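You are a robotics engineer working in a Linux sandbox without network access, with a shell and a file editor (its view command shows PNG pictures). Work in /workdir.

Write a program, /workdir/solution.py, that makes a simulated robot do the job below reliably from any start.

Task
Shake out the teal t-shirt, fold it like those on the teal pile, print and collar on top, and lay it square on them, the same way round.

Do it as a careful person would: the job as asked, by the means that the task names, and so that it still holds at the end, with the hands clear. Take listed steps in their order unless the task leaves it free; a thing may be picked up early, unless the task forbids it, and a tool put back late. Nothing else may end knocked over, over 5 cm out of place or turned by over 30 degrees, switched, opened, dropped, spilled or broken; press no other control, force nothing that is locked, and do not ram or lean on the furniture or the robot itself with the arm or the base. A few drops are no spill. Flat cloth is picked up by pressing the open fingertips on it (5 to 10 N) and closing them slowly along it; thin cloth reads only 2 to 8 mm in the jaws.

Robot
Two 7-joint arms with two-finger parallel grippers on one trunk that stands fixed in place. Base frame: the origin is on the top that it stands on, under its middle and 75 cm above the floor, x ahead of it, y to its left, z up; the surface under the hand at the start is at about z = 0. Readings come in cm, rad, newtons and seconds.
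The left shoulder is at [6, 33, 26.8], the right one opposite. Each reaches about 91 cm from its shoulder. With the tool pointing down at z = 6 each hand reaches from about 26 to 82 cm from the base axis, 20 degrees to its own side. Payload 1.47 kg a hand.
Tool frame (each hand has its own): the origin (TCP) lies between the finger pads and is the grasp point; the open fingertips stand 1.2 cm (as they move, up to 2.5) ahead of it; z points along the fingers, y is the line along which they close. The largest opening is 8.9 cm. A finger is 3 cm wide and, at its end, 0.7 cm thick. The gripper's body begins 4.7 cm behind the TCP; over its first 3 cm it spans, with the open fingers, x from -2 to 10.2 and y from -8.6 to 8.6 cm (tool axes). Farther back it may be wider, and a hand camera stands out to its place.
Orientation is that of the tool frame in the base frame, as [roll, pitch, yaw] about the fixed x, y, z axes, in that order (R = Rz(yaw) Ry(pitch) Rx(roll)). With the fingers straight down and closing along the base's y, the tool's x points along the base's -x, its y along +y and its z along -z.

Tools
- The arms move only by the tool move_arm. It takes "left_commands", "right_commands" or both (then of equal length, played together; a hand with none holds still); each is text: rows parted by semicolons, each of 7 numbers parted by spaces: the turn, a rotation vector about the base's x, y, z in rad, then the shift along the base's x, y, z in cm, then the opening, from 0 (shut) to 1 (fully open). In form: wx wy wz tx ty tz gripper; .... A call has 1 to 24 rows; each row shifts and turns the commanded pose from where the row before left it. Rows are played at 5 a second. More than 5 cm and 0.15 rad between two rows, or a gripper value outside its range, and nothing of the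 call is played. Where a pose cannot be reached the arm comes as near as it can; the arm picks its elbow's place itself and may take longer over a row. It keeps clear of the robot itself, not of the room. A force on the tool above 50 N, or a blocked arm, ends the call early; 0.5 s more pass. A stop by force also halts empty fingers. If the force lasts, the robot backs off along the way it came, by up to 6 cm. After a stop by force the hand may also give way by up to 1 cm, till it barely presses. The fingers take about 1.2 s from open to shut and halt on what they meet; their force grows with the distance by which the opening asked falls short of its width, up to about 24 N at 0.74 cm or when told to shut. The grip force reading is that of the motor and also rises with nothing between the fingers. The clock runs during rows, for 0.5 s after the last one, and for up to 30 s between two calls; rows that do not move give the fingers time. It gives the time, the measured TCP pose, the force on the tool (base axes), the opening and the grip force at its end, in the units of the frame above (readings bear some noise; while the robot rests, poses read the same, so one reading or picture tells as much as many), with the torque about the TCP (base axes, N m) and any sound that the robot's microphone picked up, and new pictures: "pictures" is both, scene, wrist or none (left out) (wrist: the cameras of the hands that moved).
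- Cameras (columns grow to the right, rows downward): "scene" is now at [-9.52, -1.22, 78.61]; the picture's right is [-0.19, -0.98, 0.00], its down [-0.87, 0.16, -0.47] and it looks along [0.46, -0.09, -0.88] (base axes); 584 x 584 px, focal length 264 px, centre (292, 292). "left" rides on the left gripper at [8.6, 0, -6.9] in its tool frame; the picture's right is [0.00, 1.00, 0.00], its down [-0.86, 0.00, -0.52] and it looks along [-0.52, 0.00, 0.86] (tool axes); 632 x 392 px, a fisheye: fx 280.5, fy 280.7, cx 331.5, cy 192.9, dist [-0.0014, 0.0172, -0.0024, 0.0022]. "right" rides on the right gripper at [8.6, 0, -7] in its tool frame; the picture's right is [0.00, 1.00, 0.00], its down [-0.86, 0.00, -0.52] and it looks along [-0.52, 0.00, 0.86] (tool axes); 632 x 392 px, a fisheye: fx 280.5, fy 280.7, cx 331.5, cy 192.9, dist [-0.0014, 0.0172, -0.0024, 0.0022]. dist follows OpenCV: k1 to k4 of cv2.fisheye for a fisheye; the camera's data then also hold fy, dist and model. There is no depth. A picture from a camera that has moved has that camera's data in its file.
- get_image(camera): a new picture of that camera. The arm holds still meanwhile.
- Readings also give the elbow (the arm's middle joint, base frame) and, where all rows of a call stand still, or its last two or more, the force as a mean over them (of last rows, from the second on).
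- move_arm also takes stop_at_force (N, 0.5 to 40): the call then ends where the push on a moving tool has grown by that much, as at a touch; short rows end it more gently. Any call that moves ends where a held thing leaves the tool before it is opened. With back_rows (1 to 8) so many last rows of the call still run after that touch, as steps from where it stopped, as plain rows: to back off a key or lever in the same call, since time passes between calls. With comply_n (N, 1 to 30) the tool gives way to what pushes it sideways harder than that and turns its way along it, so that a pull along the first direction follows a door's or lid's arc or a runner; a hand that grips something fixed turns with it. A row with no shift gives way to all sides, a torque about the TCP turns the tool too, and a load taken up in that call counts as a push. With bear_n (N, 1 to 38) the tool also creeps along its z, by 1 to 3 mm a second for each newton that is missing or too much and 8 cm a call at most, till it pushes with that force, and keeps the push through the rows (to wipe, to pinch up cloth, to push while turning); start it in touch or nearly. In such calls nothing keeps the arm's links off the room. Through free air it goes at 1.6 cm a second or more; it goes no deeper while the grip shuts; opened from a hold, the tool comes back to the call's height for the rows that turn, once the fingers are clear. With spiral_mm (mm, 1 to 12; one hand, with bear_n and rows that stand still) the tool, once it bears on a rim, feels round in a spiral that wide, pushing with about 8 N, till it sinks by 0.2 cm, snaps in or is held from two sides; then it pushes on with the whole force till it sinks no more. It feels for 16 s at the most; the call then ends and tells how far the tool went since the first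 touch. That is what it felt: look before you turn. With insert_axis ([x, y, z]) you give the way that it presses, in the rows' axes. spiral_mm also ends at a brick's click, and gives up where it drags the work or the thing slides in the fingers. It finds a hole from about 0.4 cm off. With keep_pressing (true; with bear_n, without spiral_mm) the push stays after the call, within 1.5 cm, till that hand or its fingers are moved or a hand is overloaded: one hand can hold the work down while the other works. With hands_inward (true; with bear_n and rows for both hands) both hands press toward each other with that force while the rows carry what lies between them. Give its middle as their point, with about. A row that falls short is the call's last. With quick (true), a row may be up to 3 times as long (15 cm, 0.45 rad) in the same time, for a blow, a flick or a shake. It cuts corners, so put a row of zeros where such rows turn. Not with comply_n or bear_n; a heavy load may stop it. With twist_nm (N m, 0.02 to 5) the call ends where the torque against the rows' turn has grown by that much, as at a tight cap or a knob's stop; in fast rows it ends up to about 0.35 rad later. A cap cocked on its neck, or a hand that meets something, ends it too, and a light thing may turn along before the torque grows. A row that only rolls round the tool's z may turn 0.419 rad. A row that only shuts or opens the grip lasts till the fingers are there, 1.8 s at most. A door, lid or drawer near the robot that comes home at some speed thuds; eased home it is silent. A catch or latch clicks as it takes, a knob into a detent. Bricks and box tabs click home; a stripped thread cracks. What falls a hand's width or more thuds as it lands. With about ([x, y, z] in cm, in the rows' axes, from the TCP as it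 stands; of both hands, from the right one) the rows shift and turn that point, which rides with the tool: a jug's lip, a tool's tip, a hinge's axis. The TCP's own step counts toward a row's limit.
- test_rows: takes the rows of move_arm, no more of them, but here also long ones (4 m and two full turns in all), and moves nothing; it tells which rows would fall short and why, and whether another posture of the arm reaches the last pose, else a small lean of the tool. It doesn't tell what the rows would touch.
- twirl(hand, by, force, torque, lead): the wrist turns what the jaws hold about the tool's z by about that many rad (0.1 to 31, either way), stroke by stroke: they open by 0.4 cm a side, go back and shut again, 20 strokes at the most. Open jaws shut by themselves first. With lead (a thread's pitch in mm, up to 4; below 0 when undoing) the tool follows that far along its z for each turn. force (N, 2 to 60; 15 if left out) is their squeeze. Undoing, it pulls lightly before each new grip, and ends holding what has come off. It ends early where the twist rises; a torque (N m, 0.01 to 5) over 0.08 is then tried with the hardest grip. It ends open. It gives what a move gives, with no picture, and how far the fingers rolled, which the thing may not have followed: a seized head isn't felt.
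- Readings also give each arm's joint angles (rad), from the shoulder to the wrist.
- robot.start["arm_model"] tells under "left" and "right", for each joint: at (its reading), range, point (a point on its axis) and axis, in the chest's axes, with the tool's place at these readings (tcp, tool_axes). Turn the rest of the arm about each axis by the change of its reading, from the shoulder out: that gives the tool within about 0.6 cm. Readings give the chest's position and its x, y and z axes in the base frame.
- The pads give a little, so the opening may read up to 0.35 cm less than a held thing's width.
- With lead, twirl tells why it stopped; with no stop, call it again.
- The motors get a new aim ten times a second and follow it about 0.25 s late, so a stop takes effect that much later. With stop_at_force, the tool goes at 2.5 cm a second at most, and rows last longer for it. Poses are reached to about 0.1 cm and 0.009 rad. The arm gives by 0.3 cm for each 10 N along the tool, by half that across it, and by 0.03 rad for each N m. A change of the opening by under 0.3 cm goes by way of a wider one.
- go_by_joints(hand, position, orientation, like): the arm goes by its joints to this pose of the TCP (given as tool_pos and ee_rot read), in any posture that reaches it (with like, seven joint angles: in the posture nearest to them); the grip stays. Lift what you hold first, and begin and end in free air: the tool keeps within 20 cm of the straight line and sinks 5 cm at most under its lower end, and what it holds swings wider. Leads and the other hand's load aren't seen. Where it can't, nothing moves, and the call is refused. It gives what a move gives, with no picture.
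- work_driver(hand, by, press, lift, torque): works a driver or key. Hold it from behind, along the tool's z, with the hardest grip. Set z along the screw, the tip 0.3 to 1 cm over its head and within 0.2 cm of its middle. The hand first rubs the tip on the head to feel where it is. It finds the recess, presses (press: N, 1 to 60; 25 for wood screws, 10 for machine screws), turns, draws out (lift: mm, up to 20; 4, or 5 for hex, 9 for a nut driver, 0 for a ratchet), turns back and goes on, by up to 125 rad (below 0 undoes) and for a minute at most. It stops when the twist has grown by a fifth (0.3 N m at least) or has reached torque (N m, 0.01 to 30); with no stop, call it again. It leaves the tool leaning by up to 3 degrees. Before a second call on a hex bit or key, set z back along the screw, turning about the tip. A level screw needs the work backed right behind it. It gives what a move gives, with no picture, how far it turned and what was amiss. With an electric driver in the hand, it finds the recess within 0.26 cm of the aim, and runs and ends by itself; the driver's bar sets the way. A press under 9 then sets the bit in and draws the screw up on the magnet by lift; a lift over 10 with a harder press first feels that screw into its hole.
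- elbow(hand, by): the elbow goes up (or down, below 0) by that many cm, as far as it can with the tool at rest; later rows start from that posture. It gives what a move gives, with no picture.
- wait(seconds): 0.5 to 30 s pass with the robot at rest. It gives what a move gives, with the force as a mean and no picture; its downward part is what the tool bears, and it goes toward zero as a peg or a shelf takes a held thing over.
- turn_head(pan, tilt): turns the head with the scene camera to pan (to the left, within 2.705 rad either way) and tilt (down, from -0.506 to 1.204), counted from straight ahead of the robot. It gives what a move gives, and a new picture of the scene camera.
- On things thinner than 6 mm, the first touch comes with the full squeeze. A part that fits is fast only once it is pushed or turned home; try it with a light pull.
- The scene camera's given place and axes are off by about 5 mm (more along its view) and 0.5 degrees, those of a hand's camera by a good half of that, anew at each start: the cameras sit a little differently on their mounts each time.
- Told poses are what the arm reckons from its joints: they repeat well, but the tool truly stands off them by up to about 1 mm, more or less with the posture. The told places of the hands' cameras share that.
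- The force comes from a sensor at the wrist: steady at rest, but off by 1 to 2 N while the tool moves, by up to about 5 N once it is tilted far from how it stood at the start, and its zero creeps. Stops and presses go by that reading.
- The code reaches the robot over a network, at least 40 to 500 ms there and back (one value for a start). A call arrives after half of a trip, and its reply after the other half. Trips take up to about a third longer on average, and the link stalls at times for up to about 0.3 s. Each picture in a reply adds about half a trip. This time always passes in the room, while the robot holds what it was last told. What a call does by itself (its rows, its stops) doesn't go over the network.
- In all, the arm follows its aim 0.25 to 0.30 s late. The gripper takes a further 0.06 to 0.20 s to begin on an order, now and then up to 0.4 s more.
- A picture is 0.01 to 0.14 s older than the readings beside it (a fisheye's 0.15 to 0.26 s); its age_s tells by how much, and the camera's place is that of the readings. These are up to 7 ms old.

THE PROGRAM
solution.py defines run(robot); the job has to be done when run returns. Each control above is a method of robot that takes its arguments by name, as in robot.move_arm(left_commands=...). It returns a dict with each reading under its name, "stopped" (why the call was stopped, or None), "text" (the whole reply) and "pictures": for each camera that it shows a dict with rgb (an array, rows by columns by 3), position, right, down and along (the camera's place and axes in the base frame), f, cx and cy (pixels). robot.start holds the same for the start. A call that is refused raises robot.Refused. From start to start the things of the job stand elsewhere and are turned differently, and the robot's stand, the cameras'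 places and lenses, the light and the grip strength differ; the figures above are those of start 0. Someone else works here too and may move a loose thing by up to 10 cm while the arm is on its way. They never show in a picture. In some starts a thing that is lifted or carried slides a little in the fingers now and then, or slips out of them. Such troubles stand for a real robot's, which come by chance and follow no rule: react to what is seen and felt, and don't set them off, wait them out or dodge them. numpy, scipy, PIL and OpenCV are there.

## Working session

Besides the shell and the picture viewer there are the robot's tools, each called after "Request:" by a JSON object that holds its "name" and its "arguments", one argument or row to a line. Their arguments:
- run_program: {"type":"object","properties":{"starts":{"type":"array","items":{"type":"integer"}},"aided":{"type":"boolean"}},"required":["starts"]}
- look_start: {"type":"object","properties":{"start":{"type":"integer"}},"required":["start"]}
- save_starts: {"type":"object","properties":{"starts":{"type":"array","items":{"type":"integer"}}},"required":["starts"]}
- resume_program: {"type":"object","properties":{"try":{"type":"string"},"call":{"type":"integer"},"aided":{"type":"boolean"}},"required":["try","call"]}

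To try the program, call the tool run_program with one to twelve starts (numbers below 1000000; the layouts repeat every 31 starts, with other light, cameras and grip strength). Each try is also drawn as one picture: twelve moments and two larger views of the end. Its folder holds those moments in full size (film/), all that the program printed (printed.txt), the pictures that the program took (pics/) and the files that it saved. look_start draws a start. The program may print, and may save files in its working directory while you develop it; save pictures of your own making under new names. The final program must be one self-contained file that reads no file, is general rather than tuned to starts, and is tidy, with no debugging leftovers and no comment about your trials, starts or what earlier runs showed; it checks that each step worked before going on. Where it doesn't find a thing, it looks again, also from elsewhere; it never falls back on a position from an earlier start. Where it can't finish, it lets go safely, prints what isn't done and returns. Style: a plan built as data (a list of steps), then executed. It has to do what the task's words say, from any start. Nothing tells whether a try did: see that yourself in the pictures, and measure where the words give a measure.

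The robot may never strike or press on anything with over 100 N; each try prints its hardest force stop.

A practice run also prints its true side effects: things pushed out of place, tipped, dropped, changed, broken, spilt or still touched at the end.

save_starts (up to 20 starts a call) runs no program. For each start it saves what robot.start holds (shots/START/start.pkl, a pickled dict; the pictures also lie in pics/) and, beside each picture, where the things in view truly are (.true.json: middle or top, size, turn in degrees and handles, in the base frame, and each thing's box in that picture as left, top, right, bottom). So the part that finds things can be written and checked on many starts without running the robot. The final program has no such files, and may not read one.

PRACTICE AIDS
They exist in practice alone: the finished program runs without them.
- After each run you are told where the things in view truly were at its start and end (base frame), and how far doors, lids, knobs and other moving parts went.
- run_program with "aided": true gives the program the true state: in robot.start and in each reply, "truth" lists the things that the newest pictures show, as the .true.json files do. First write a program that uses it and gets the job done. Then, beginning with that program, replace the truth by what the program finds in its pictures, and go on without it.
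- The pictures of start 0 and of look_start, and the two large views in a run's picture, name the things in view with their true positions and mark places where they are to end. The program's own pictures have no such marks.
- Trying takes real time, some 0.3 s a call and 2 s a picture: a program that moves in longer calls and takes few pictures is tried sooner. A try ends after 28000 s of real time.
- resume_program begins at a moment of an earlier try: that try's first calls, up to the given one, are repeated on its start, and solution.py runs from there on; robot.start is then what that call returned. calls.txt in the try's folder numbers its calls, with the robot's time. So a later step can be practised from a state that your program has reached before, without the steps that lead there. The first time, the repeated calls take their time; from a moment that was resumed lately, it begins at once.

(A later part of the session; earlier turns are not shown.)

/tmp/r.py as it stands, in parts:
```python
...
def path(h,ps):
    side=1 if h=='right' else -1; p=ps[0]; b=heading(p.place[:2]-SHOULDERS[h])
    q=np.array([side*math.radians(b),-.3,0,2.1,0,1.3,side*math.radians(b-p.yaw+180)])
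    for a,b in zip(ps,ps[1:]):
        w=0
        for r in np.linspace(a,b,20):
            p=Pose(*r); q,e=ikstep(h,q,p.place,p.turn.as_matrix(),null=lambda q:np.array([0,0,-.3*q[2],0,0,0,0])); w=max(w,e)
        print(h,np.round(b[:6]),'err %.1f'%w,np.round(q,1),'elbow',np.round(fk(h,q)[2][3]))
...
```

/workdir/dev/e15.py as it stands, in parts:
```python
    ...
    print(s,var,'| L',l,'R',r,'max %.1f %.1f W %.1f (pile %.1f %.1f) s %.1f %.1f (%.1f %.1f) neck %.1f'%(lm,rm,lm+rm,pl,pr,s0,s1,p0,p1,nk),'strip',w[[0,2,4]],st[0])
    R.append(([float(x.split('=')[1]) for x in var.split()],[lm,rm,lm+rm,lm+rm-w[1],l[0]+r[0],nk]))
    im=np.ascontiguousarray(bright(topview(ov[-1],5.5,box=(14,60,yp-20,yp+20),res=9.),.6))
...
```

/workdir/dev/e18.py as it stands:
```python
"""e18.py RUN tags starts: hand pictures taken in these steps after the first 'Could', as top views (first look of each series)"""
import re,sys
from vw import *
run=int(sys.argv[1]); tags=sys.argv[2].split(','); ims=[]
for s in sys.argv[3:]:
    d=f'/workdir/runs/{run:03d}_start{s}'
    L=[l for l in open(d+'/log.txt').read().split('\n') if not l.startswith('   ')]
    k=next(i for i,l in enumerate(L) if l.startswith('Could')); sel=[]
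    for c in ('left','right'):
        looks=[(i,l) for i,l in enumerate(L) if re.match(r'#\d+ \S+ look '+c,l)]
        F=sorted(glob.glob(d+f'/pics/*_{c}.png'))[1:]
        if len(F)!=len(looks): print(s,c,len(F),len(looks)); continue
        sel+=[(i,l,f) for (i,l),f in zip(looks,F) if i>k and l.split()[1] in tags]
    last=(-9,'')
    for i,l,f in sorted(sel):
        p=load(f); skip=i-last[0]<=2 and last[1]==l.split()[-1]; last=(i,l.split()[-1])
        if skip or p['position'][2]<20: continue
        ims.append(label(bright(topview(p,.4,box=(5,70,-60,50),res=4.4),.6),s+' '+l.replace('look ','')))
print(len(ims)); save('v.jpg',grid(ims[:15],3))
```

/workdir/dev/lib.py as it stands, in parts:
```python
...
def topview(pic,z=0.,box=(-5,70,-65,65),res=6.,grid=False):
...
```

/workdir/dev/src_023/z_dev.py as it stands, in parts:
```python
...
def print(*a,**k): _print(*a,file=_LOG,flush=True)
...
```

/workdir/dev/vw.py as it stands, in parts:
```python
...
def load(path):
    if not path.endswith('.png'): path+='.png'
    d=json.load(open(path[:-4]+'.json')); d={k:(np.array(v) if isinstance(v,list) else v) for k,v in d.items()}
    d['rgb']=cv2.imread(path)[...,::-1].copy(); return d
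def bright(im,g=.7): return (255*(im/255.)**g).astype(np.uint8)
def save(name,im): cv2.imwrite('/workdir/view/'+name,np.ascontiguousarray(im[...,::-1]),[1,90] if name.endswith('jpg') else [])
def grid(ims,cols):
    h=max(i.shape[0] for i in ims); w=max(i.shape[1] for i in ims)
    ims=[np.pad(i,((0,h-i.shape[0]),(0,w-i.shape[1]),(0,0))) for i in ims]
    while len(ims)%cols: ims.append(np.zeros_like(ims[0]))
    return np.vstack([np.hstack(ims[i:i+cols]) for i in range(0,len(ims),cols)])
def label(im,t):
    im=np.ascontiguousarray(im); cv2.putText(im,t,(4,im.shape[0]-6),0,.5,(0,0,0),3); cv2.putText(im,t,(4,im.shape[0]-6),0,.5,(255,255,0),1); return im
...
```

View /workdir/view/v.jpg

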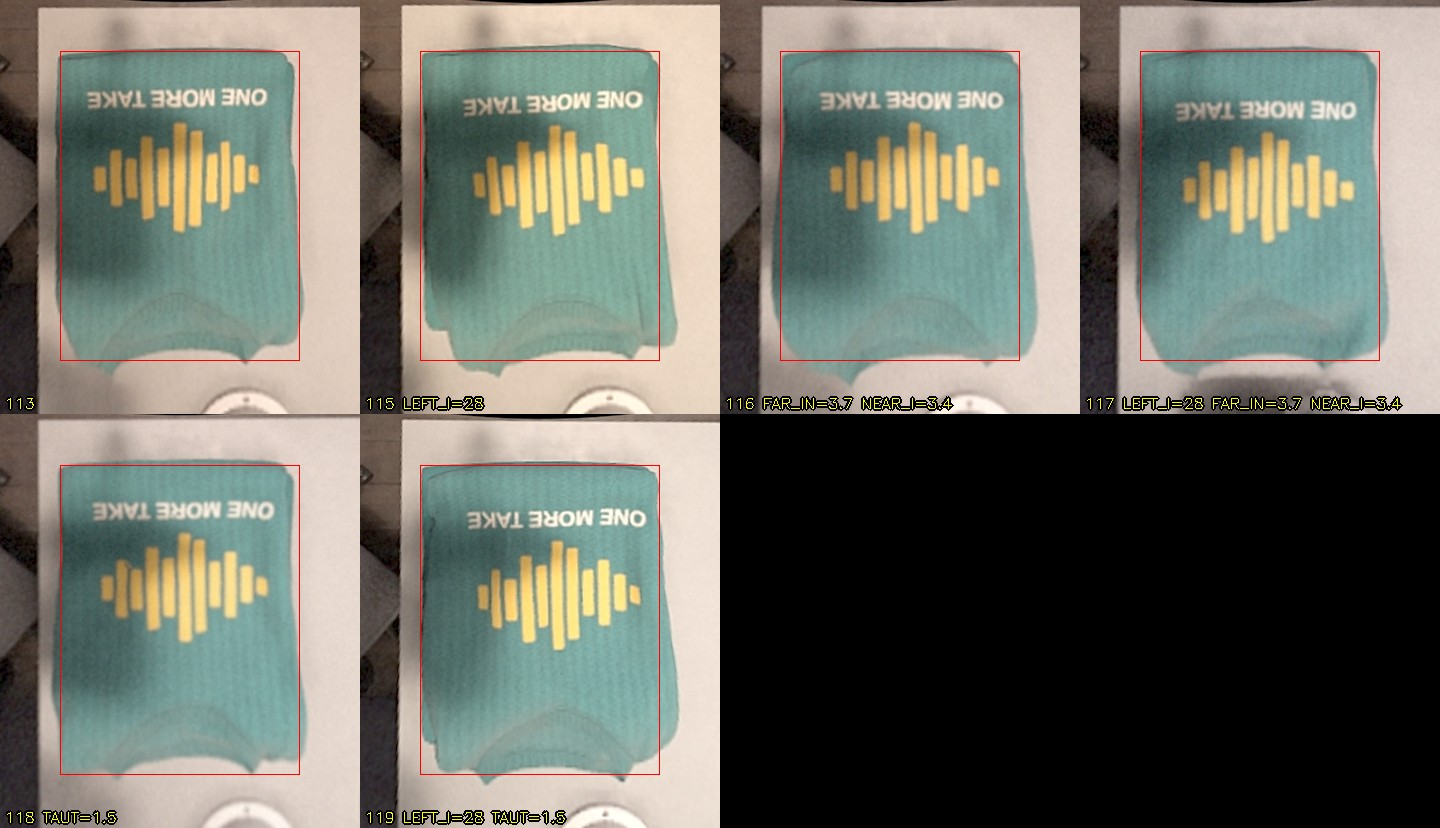

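```bash
cd /workdir/dev; sed -i "s/for x in var.split()\]/for x in var.split() if '=' in x]/" e15.py; python3 e15.py 24 2>&1 | cut -c1-240; grep -v '^   ' ../runs/024_start106/log.txt | sed -n '/^#66 /,$p' | cut -c1-250; echo; grep -v '^   ' ../runs/024_start108/log.txt | sed -n '/^#58 /,$p' | cut -c1-250
```

```text
113 ([], 'take_by_fold_line') | L [13.9 13.9 14.3 14.8 14.7 14.2] R [14.1 14.  13.7 13.6 13.8 13.6] max 14.8 14.1 W 28.8 (pile 14.1 13.5) s -18.1 18.3 (-16.8 17.9) neck -0.1 strip [24.9 25.8 25.1] [-11.9  13. ]
114 incomplete
115 incomplete
116 None | L [13.6 13.6 14.  14.8 15.1 14.4] R [14.6 14.5 14.4 14.8 15.7 14.1] max 15.1 15.7 W 30.8 (pile 14.1 14.1) s -17.6 18.5 (-17.0 18.1) neck 0.9 strip [24.6 25.8 26.7] [-12.6  12. ]
117 None | L [13.9 13.8 14.  14.1 14.3 13.8] R [14.2 14.2 13.9 13.9 13.7 13.4] max 14.3 14.2 W 28.6 (pile 14.2 13.6) s -18.8 18.0 (-16.5 18.1) neck 0.0 strip [23.5 25.3 26. ] [-11.3  12.2]
118 None | L [14.1 13.8 14.  14.4 14.2 13.5] R [14.1 14.  13.7 13.8 13.9 13.3] max 14.5 14.1 W 28.5 (pile 13.9 13.5) s -16.8 18.8 (-16.5 18.1) neck -0.1 strip [23.  25.  26.1] [-10.8  12.2]
119 None | L [13.8 13.7 13.8 14.1 14.2 14. ] R [14.6 14.3 14.1 14.  13.7 13.5] max 14.2 14.6 W 28.8 (pile 14.1 13.9) s -18.1 17.8 (-16.8 18.0) neck -0.9 strip [23.7 24.7 26.7] [-10.9  12.8]
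mean  left right W flare Wfold neck [14.6 14.5 29.1  4.5 28.2 -0.1] sd [0.3 0.6 0.9 0.8 0.1 0.6]
#66 [149.5/2346] take_by_end go_by_joints: l[46.  40.9 34. ] w8.87 F[ 0.   0.  -0.2] e[ 4 33 56] q7 -1.6 r[ 39.  -33.7  24. ] w8.84 F[-0.2 -0.1 -0.1] e[ -3 -28  55] q7 1.4 
#67 [152.2/2349] take_by_end go_by_joints: l[46.  40.9 34. ] w8.87 F[ 0.1 -0.2  0.1] e[ 4 33 56] q7 -1.6 r[ 46. -59.  34.] w8.84 F[-0.2  0.1 -0.1] e[ 10 -36  56] q7 0.8 
#68 [155.9/2353] take_by_end : l[46.  40.9 34. ] w8.87 F[0.1 0.  0.2] e[ 4 33 56] q7 -1.6 r[ 44.1 -20.1  27.9] w6.84 F[ 0.   0.3 -0.2] e[  3 -30  56] q7 1.8 
#69 take_by_end look right
#70 [159.5/2363] take_by_end : l[46.  40.9 34. ] w8.87 F[ 0.1 -0.1  0. ] e[ 4 33 56] q7 -1.6 r[ 30.8 -29.1   3.4] w6.84 F[-0.1  0.1 -0.1] e[  2 -32  56] q7 0.7 
#71 [163.3/2439] take_by_end pinch: l[46.  40.9 34. ] w8.87 F[ 0.2 -0.2  0.1] e[ 4 33 56] q7 -1.6 r[ 31.  -29.1   3. ] w0.95 F[-0.2 -0.6  5.7] e[  3 -32  56] q7 0.7 
#72 [164.4/2462] take_by_end : l[46. 41. 34.] w8.87 F[ 0.  -0.1  0.2] e[ 4 33 56] q7 -1.6 r[ 31.  -29.1   3. ] w0.95 F[-0.1 -0.3  5.5] e[  3 -32  56] q7 0.7 
#73 [167.3/2521] take_by_end : l[46.  41.  34.1] w8.87 F[-0.1  0.  -0.1] e[ 4 33 56] q7 -1.6 r[ 31.  -29.1   3. ] w0.95 F[-0.1 -0.7  5.8] e[  3 -32  56] q7 0.7 
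#74 [170.0/2578] take_by_end : l[46.1 41.1 34. ] w8.87 F[ 0.1 -0.1  0.1] e[ 4 33 56] q7 -1.6 r[ 35.3 -29.1  17.6] w0.92 F[ 0.  -0.4 -0.7] e[-12 -32  50] q7 0.7 STOP stopped in row 6 (right hand): the arm was blocked (upper arm on something outside); 
Could not take it by one end: stopped in row 6 (right hand): the arm was blocked (upper arm on something outside); the commanded pose is now the measured one.
#75 [171.3/2601] take_by_end : l[46.1 41.  34. ] w8.87 F[ 0.2 -0.1  0. ] e[ 4 33 56] q7 -1.6 r[ 35.3 -29.1  17.6] w0.92 F[-0.3  0.3 -0.7] e[-12 -32  50] q7 0.7 
#76 [173.4/2639] take_by_end : l[45.9 40.9 34. ] w8.87 F[ 0.4  0.3 -0.3] e[ 4 33 56] q7 -1.6 r[ 35.3 -29.1  17.6] w0.92 F[ 0.   0.2 -0.9] e[-12 -32  50] q7 0.7 
#77 [175.6/2680] take_by_end : l[45.9 40.9 34. ] w8.87 F[0.2 0.  0. ] e[ 4 33 56] q7 -1.6 r[ 36.6 -29.2  19.9] w0.92 F[-0.2  0.4 -0.8] e[-12 -31  50] q7 0.6 STOP stopped in row 3 (right hand): the arm was blocked (upper arm on something outside); the
Could not take it by one end: stopped in row 3 (right hand): the arm was blocked (upper arm on something outside); the commanded pose is now the measured one.
#78 [176.9/2704] take_by_end : l[46.  40.9 34. ] w8.87 F[ 0.1 -0.1  0.3] e[ 4 33 56] q7 -1.6 r[ 36.6 -29.1  19.9] w0.92 F[ 0.   0.3 -0.8] e[-12 -31  50] q7 0.6 
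#79 [179.0/2738] take_by_end : l[45.9 40.9 34.1] w8.87 F[-0.1 -0.1  0.4] e[ 4 33 57] q7 -1.6 r[ 36.6 -29.2  19.9] w0.92 F[-0.3  0.1 -1. ] e[-12 -31  50] q7 0.6 
#80 [181.1/2777] take_by_end : l[45.9 41.  34. ] w8.87 F[ 0.4 -0.3 -0.1] e[ 4 33 57] q7 -1.6 r[ 37.9 -29.2  22.3] w0.92 F[-0.2  0.  -1. ] e[-12 -31  50] q7 0.6 STOP stopped in row 3 (right hand): the arm was blocked (upper arm on something outside); 
Could not take it by one end: stopped in row 3 (right hand): the arm was blocked (upper arm on something outside); the commanded pose is now the measured one.
#81 [182.4/2800] take_by_end : l[46. 41. 34.] w8.87 F[ 0.3 -0.1 -0.1] e[ 4 33 56] q7 -1.6 r[ 37.9 -29.2  22.3] w0.92 F[-0.2  0.1 -1.2] e[-12 -31  50] q7 0.6 
#82 [184.6/2830] take_by_end : l[46.  40.9 34. ] w8.87 F[-0.1 -0.2  0.2] e[ 4 33 56] q7 -1.6 r[ 37.9 -29.2  22.2] w0.92 F[-0.2  0.4 -0.8] e[-12 -31  50] q7 0.6 
#83 [186.7/2858] take_by_end : l[46. 41. 34.] w8.87 F[ 0.2 -0.2  0.1] e[ 4 33 57] q7 -1.6 r[ 39.  -29.2  24.7] w0.88 F[ 0.   0.5 -0.8] e[-12 -31  50] q7 0.6 STOP stopped in row 3 (right hand): the arm was blocked (upper arm on something outside); the
Could not take it by one end: stopped in row 3 (right hand): the arm was blocked (upper arm on something outside); the commanded pose is now the measured one.
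#84 [187.9/2874] give_up : l[46. 41. 34.] w8.87 F[0.3 0.  0.2] e[ 4 33 57] q7 -1.6 r[ 39.  -29.2  24.7] w0.88 F[-0.2  0.1 -1. ] e[-12 -31  50] q7 0.6 
#85 [190.0/2900] give_up : l[46.  40.9 34. ] w8.87 F[ 0.1 -0.6 -0.3] e[ 4 33 57] q7 -1.6 r[ 39.  -29.3  24.7] w0.88 F[ 0.1  0.2 -1.2] e[-12 -31  50] q7 0.6 
#86 [192.2/2928] give_up : l[46.  40.9 34. ] w8.87 F[0.2 0.1 0.1] e[ 4 33 57] q7 -1.6 r[ 40.1 -29.3  27.2] w0.88 F[ 0.2  0.4 -1.2] e[-12 -31  50] q7 0.6 STOP stopped in row 3 (right hand): the arm was blocked (upper arm on something outside); the com
#87 [193.3/2942] give_up : l[46.  40.9 34. ] w8.87 F[0.3 0.1 0.1] e[ 4 33 57] q7 -1.6 r[ 40.1 -29.3  27.1] w0.88 F[-0.1  0.3 -1.2] e[-13 -31  50] q7 0.6 
#88 [194.4/2957] give_up : l[46.  40.9 34. ] w8.87 F[ 0.  -0.2  0.1] e[ 4 33 56] q7 -1.6 r[ 40.1 -29.3  27.1] w0.88 F[-0.1  0.3 -0.9] e[-13 -31  50] q7 0.6 
#89 [196.5/2988] give_up : l[46.  40.9 34. ] w8.87 F[ 0.1 -0.3 -0.1] e[ 4 33 56] q7 -1.6 r[ 41.  -29.3  29.6] w4.00 F[-0.1  0.2  0.2] e[-12 -31  50] q7 0.6 STOP stopped in row 2 (right hand): the arm was blocked (upper arm on something outside); the 
#90 [198.6/2996] give_up : l[46.  40.9 34. ] w8.87 F[ 0.2 -0.2  0. ] e[ 4 33 56] q7 -1.6 r[ 41.6 -29.3  31.3] w4.00 F[ 0.2  0.2 -0.1] e[-13 -31  50] q7 0.6 STOP stopped in row 2 (right hand): the arm was blocked (upper arm on something outside); the 
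Not done: take it by one end; take it by opposite corners; spread it from these; take the other corner of its hem; shake it out; spread it; take the hands out of the view; find the shirt and the pile; take the shirt by a shoulder and a hem corner; sh

#58 [123.7/2795] take_by_diagonal : l[42.8 -0.9  3.5] w6.87 F[-0.2  0.2  0.8] e[21 25 51] q7 -0.8 r[ 44.  -21.1  40.1] w0.82 F[-0.1  0.2 -0.8] e[ -1 -31  56] q7 1.8 
#59 [126.9/2868] take_by_diagonal pinch: l[43.  -1.   3.3] w1.09 F[1.2 0.3 7.1] e[21 25 51] q7 -0.8 r[ 44.  -21.1  40.1] w0.82 F[ 0.1  0.1 -1.1] e[ -1 -31  56] q7 1.8 
#60 [131.1/2967] spread_diagonal : l[67.5 18.9 51.7] w0.92 F[  0.2 -18.6  -0.2] e[13 31 56] q7 -1.2 r[ 68.  -37.5  52.1] w0.65 F[-0.3 18.4 -0.1] e[ 12 -34  56] q7 1.4 
#61 [132.4/3006] spread_diagonal : l[67.3 23.1 37.1] w0.95 F[ -3.1   3.3 -10.8] e[12 32 56] q7 -1.1 r[ 67.  -41.2  38. ] w0.07 F[ -0.8   1.2 -11. ] e[ 11 -34  56] q7 1.3 STOP stopped in row 4 (right hand): the held thing left the tool; the commanded 
Could not spread it from these: the cloth has slipped out of the right hand.
#62 [133.9/3033] take_by_diagonal : l[68.5 22.7 42.2] w0.92 F[-0.3  0.5 -1.4] e[12 32 56] q7 -1.1 r[ 69.  -39.4  44.5] w4.01 F[-0.4 -0.2  0.2] e[ 11 -34  56] q7 1.3 
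#63 [136.3/3063] take_by_diagonal : l[68.5 22.6 42.2] w0.92 F[-0.2  0.7 -1.5] e[12 32 56] q7 -1.1 r[ 45.9 -59.4  33.9] w8.87 F[ 0.1 -0.2 -0.1] e[ 10 -36  56] q7 0.8 
#64 [140.6/3117] take_by_diagonal : l[47.1 -8.5 74. ] w0.92 F[ 0.1  0.2 -1.5] e[11 28 56] q7 -0.7 r[ 46.  -59.3  34. ] w8.87 F[ 0.4 -0.1  0.2] e[ 10 -36  56] q7 0.8 
#65 [144.7/3173] take_by_diagonal : l[44.  12.9 40.1] w0.82 F[ 0.2  0.3 -0.5] e[ 3 33 56] q7 -1.1 r[ 46.  -59.3  34. ] w8.87 F[ 0.  -0.1  0.2] e[ 10 -36  56] q7 0.8 
#66 [147.1/3201] take_by_diagonal : l[44.  12.9 40.1] w0.82 F[ 0.2  0.6 -0.8] e[ 3 33 56] q7 -1.1 r[ 44.  -19.9  27.9] w6.80 F[ 0.2 -0.1 -0.1] e[  3 -31  56] q7 1.8 
#67 take_by_diagonal look right
#68 [149.4/3241] take_by_diagonal : l[44.  12.9 40.1] w0.82 F[ 0.3  0.4 -0.9] e[ 3 33 56] q7 -1.1 r[46.7 -3.2  3.5] w6.83 F[-0.5  0.3  2.5] e[ 22 -27  51] q7 2.4 
#69 [152.6/3314] take_by_diagonal pinch: l[44.  12.9 40.1] w0.82 F[ 0.1  0.4 -1.2] e[ 3 33 56] q7 -1.1 r[47.  -3.1  3.7] w0.85 F[1.2 0.6 6.7] e[ 22 -27  51] q7 2.4 
#70 [157.3/3453] spread_diagonal : l[67.7 18.4 51.9] w0.31 F[  0.4 -21.5  -0.9] e[13 31 56] q7 -1.2 r[ 67.9 -37.4  51.4] w0.82 F[-0.3 21.3 -1.1] e[ 11 -34  56] q7 1.4 
#71 [159.8/3511] spread_diagonal : l[67.8 19.7 40.5] w0.31 F[ -0.4 -30.1   1. ] e[12 32 56] q7 -1.1 r[ 68.1 -38.4  40.4] w0.75 F[-1.  29.9 -0.2] e[ 11 -33  56] q7 1.3 
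#72 [164.9/3615] spread_diagonal : l[19.4 23.8  4.5] w0.31 F[-0.1 -0.8  0.3] e[10 31 56] q7 -1.4 r[ 23.3 -42.5   4.7] w0.44 F[0.6 1.1 0. ] e[ 12 -35  56] q7 1.5 
Could not spread it from these: the left hand fell short of its aim.
#73 [166.3/3631] take_by_diagonal : l[19.4 23.9  4.6] w4.01 F[0.1 0.2 0.8] e[ 9 32 56] q7 -1.4 r[ 23.3 -42.5   4.7] w0.44 F[0.5 0.3 0.1] e[ 12 -35  56] q7 1.5 
#74 [169.5/3667] take_by_diagonal : l[45.9 40.6 34. ] w8.87 F[-0.1  0.6  0.1] e[ 4 33 57] q7 -1.6 r[ 23.3 -42.5   4.7] w0.44 F[0.7 0.4 0. ] e[ 12 -35  56] q7 1.5 
#75 [172.1/3698] take_by_diagonal : l[45.9 40.5 34. ] w8.87 F[-0.3  0.3  0. ] e[ 4 33 57] q7 -1.6 r[ 35.3 -42.5  33. ] w0.44 F[-0.3 -0.1 -0.7] e[-13 -30  50] q7 1.3 STOP stopped in row 11 (right hand): the arm was blocked (forearm on something outsid
Could not take it by opposite corners: stopped in row 11 (right hand): the arm was blocked (forearm on something outside); the commanded pose is now the measured one.
#76 [172.9/3706] take_by_end : l[46.  40.6 34. ] w8.87 F[-0.3  0.1  0. ] e[ 4 33 56] q7 -1.6 r[ 35.3 -42.5  33. ] w0.44 F[ 0.   0.1 -0.8] e[-13 -30  50] q7 1.3 
#77 [174.7/3723] take_by_end : l[45.9 40.6 34. ] w8.87 F[-0.2  0.3  0. ] e[ 4 33 57] q7 -1.6 r[ 35.3 -42.5  33. ] w0.44 F[-0.1  0.1 -0.4] e[-13 -30  50] q7 1.3 
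#78 [175.7/3734] take_by_end : l[45.9 40.6 34. ] w8.87 F[-0.3  0.5  0.7] e[ 4 33 57] q7 -1.6 r[ 35.6 -42.3  33.2] w0.44 F[ 0.  -0.1 -0.2] e[-13 -30  49] q7 1.3 STOP stopped in row 2 (right hand): the arm was blocked (forearm on something outside); th
Could not take it by one end: stopped in row 2 (right hand): the arm was blocked (forearm on something outside); the commanded pose is now the measured one.
#79 [176.5/3741] take_by_end : l[46.  40.6 34. ] w8.87 F[-0.1  0.5  0.5] e[ 4 33 56] q7 -1.6 r[ 35.6 -42.3  33.2] w0.44 F[-0.2  0.1 -0.4] e[-13 -30  49] q7 1.3 
#80 [178.3/3756] take_by_end : l[46.  40.6 34. ] w8.87 F[-0.6 -0.1  0.3] e[ 4 33 56] q7 -1.6 r[ 35.6 -42.3  33.2] w0.44 F[-0.2 -0.1 -0.6] e[-13 -30  49] q7 1.3 
#81 [180.0/3772] take_by_end : l[46.  40.6 34. ] w8.87 F[-0.4  0.   0.3] e[ 4 33 56] q7 -1.6 r[ 37.3 -42.2  33.9] w0.44 F[-0.2  0.  -0.6] e[-12 -30  50] q7 1.3 STOP stopped in row 2 (right hand): the arm was blocked (forearm on something outside); th
Could not take it by one end: stopped in row 2 (right hand): the arm was blocked (forearm on something outside); the commanded pose is now the measured one.
#82 [180.9/3777] take_by_end : l[46.  40.6 34. ] w8.87 F[-0.1  0.2  0.4] e[ 4 33 56] q7 -1.6 r[ 37.3 -42.2  33.9] w0.44 F[-0.2 -0.1 -0.6] e[-12 -30  50] q7 1.3 
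#83 [182.7/3788] take_by_end : l[46.  40.5 34.1] w8.87 F[-0.1  0.   0.5] e[ 4 33 56] q7 -1.6 r[ 37.3 -42.2  33.9] w0.44 F[-0.3  0.1 -0.7] e[-12 -30  50] q7 1.3 
#84 [183.7/3797] take_by_end : l[46.  40.5 34. ] w8.87 F[-0.3  0.3  0.2] e[ 4 33 56] q7 -1.6 r[ 38.  -42.3  36.9] w0.44 F[-0.6 -0.1 -0.5] e[-13 -30  50] q7 1.3 STOP stopped in row 3 (right hand): the arm was blocked (forearm on something outside); th
Could not take it by one end: stopped in row 3 (right hand): the arm was blocked (forearm on something outside); the commanded pose is now the measured one.
#85 [184.5/3802] take_by_end : l[46.  40.6 34. ] w8.87 F[-0.2  0.5  0.2] e[ 4 33 56] q7 -1.6 r[ 38.  -42.3  36.8] w0.44 F[-0.3 -0.1 -0.7] e[-13 -30  50] q7 1.3 
#86 [186.3/3815] take_by_end : l[45.9 40.6 34. ] w8.87 F[-0.7  0.4  0.2] e[ 4 33 57] q7 -1.6 r[ 38.  -42.3  36.8] w0.44 F[-0.1  0.  -0.5] e[-13 -30  50] q7 1.3 
#87 [188.1/3830] take_by_end : l[45.9 40.6 34. ] w8.87 F[-0.3  0.1  0.2] e[ 4 33 57] q7 -1.6 r[ 39.9 -42.2  38.2] w0.44 F[-0.3 -0.2 -0.6] e[-12 -31  50] q7 1.3 STOP stopped in row 3 (right hand): the arm was blocked (forearm on something outside); th
Could not take it by one end: stopped in row 3 (right hand): the arm was blocked (forearm on something outside); the commanded pose is now the measured one.
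#88 [188.9/3836] give_up : l[46.  40.6 34. ] w8.87 F[-0.6 -0.1  0.7] e[ 4 33 57] q7 -1.6 r[ 39.9 -42.2  38.2] w0.44 F[-0.3 -0.2 -0.7] e[-12 -31  50] q7 1.3 
#89 [190.7/3850] give_up : l[46.  40.6 34. ] w8.87 F[-0.1  0.5  0.5] e[ 4 33 56] q7 -1.6 r[ 39.9 -42.2  38.2] w0.44 F[-0.2 -0.2 -0.8] e[-12 -31  50] q7 1.3 
#90 [192.5/3865] give_up : l[46.  40.6 34. ] w8.87 F[-0.5  0.4  0.4] e[ 4 33 56] q7 -1.6 r[ 41.3 -42.3  41. ] w0.44 F[-0.3 -0.1 -0.6] e[-12 -31  50] q7 1.3 STOP stopped in row 3 (right hand): the arm was blocked (forearm on something outside); the co
#91 [193.3/3871] give_up : l[46.  40.6 34. ] w8.87 F[-0.5  0.3  0.4] e[ 4 33 56] q7 -1.6 r[ 41.3 -42.3  41. ] w0.44 F[-0.6 -0.2 -0.7] e[-12 -31  50] q7 1.3 
#92 [194.1/3878] give_up : l[46.1 40.6 34. ] w8.87 F[-0.5  0.8  0.8] e[ 4 33 57] q7 -1.6 r[ 41.3 -42.3  41. ] w0.44 F[-0.5 -0.1 -0.7] e[-12 -31  50] q7 1.3 
#93 [195.5/3897] give_up : l[46.1 40.5 34. ] w8.87 F[-0.5  0.4  0.7] e[ 4 33 57] q7 -1.6 r[ 41.  -42.2  42.8] w4.05 F[-0.1 -0.3  0.3] e[-13 -31  49] q7 1.2 STOP stopped in row 2 (right hand): the arm was blocked (forearm on something outside); the co
#94 [196.4/3905] give_up : l[46.1 40.5 34. ] w8.87 F[-0.4  0.5  0.7] e[ 4 33 57] q7 -1.6 r[ 41.1 -42.   42.8] w4.05 F[-0.2 -0.2  0. ] e[-13 -31  49] q7 1.2 STOP stopped in row 1 (right hand): the arm was blocked (forearm on something outside); the co
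Not done: take it by one end; take it by opposite corners; spread it from these; take the other corner of its hem; shake it out; spread it; take the hands out of the view; find the shirt and the pile; take the shirt by a shoulder and a hem corner; sh
```

View /workdir/view/v.jpg

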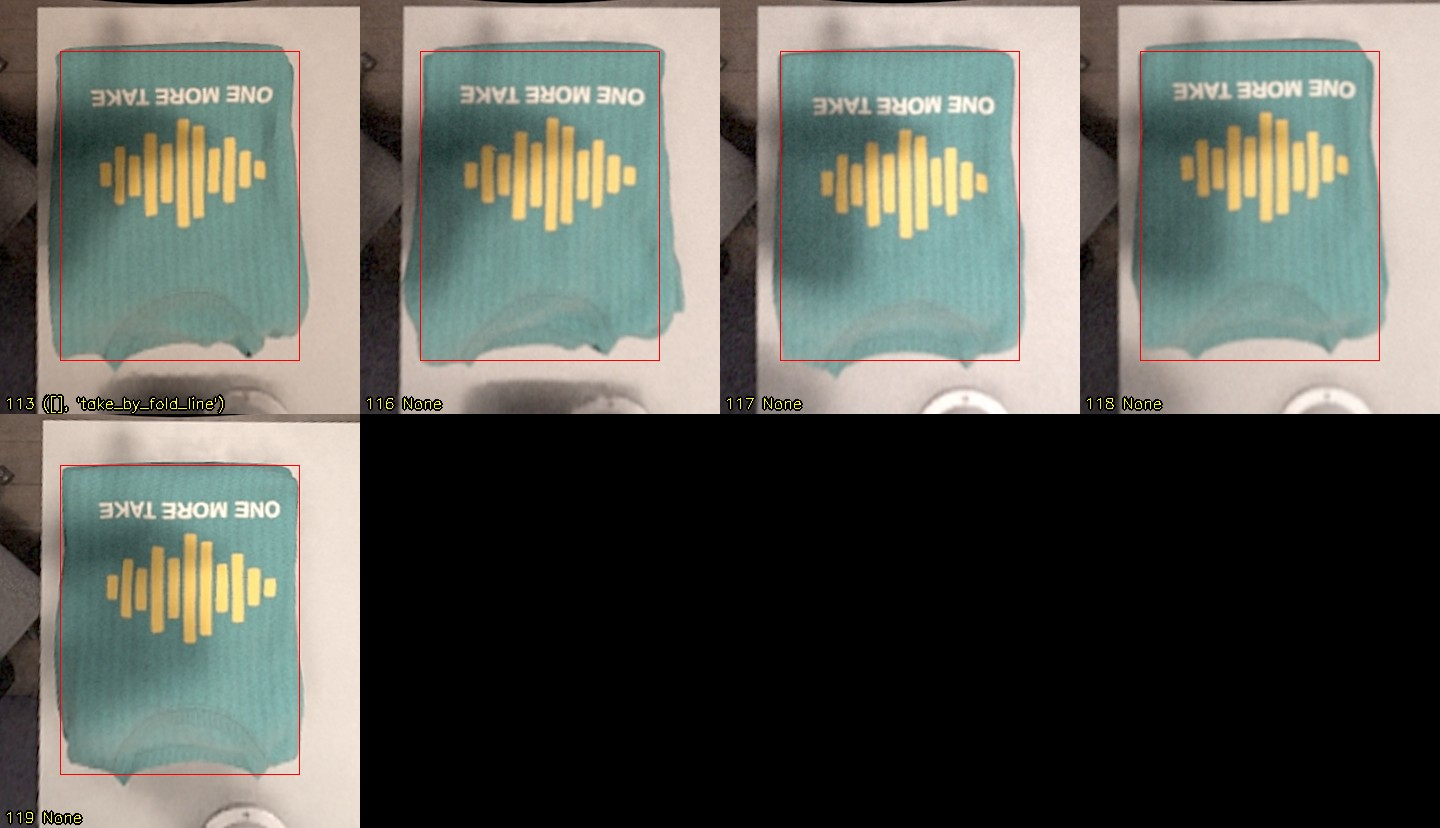

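```bash
cd /workdir/dev; python3 e18.py 24 take_other_corner 105 106 107 111 114 115; cp ../view/v.jpg ../view/a.jpg; cat > e19.py <<'P'
"""e19.py RUN starts: scene pictures of survey after the first 'Could'"""
import re,sys
from vw import *
run=int(sys.argv[1]); ims=[]
for s in sys.argv[2:]:
    d=f'/workdir/runs/{run:03d}_start{s}'
    C=open(d+'/calls.txt').read().split('\n')
    n=[int(re.match(r'\s*(\d+)',l)[1]) for l in C if 'get_image' in l and 'scene' in l]
    F=sorted(glob.glob(d+'/pics/*_scene.png')); 
    L=[l for l in open(d+'/log.txt').read().split('\n') if not l.startswith('   ')]
    print(s,n,[os.path.basename(f)[:3] for f in F])
P
python3 e19.py 24 105 106; head -12 ../runs/024_start105/calls.txt | cut -c1-150
```

```text
8
105 [] ['000', '001', '019', '020', '026', '028', '048', '092', '107', '131', '132', '141', '142']
106 [] ['000', '001', '019', '020', '026', '028', '049', '066', '091', '094', '097', '100']
1 0.2 s get_image
2 2.7 s go_by_joints
3 8.3 s go_by_joints
4 8.6 s get_image
5 8.9 s get_image
6 11.1 s move_arm
7 11.4 s get_image
8 11.8 s get_image
9 18.3 s move_arm
10 23.0 s move_arm
11 25.8 s move_arm
12 27.2 s move_arm
```

View /workdir/view/a.jpg

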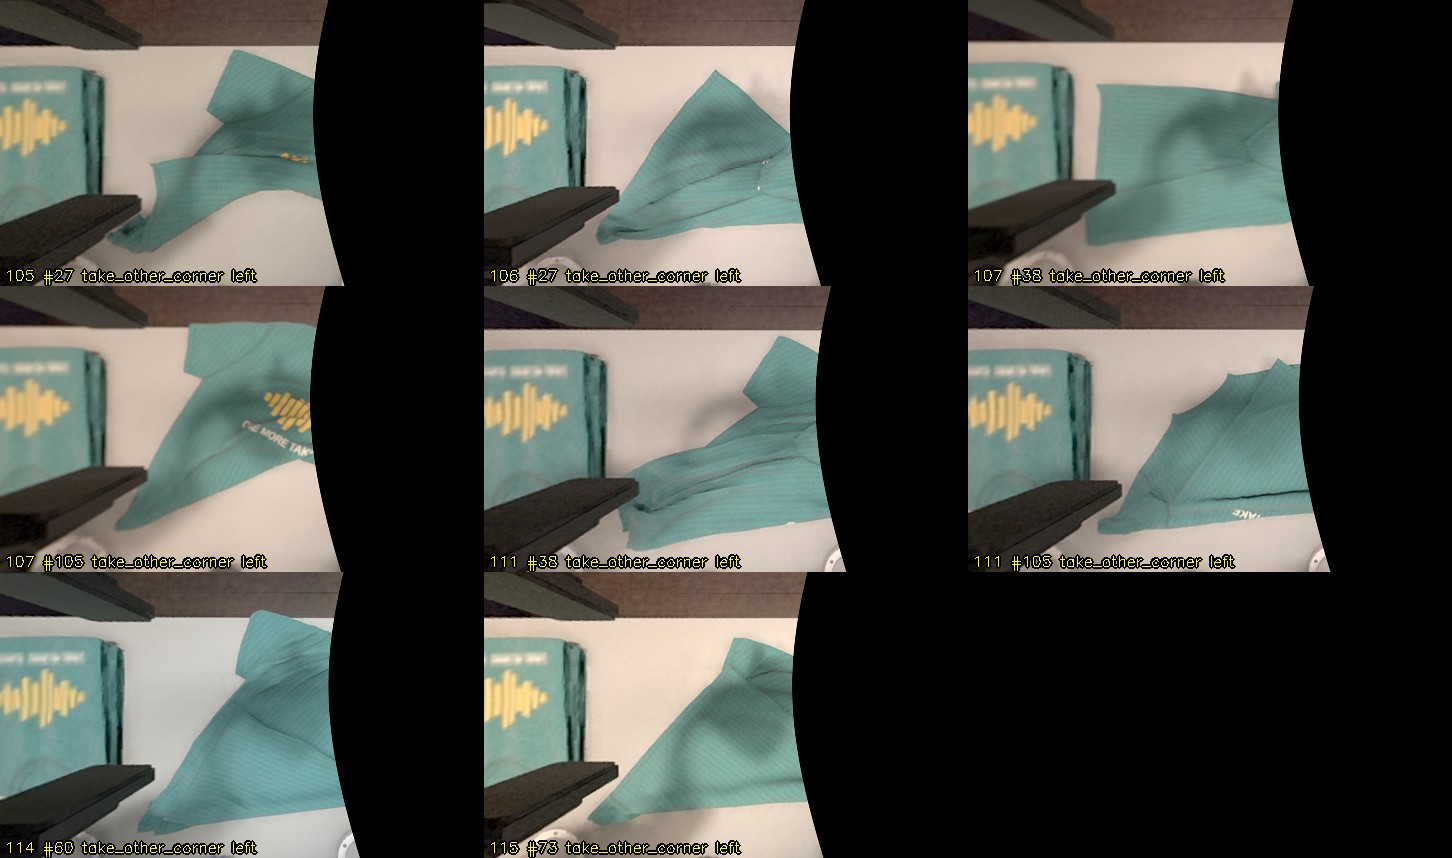

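```bash
cd /workdir/dev; cat > e19.py <<'P'
"""e19.py RUN starts: pictures of survey after the first 'Could'"""
import re,sys
from vw import *
run=int(sys.argv[1]); ims=[]
for s in sys.argv[2:]:
    d=f'/workdir/runs/{run:03d}_start{s}'
    L=[l for l in open(d+'/log.txt').read().split('\n') if not l.startswith('   ')]
    S=[load(f) for f in sorted(glob.glob(d+'/pics/*_scene.png'))]; names=[os.path.basename(f)[:3] for f in sorted(glob.glob(d+'/pics/*_scene.png'))]
    R=sorted(glob.glob(d+'/pics/*_right.png'))[1:]; looks=[l for l in L if re.match(r'#\d+ \S+ look right',l)]
    first=[k for k,l in enumerate(looks) if 'take_by_side' in l and k>1 and 'take_by_side' not in looks[k-1]]
    for k in first[:1]:
        n=os.path.basename(R[k])[:3]; j=max(i for i,m in enumerate(names) if m<n)
        ims.append(label(bright(topview(S[j],.4,box=(5,70,-60,50),res=4.4),.6),f'{s} scene {names[j]}'))
        ims.append(label(bright(topview(load(R[k]),.4,box=(5,70,-60,50),res=4.4),.6),f'{s} right {n}'))
save('v.jpg',grid(ims,4))
P
python3 e19.py 24 105 106 107 111 114 115
```

```text
(no output)
```

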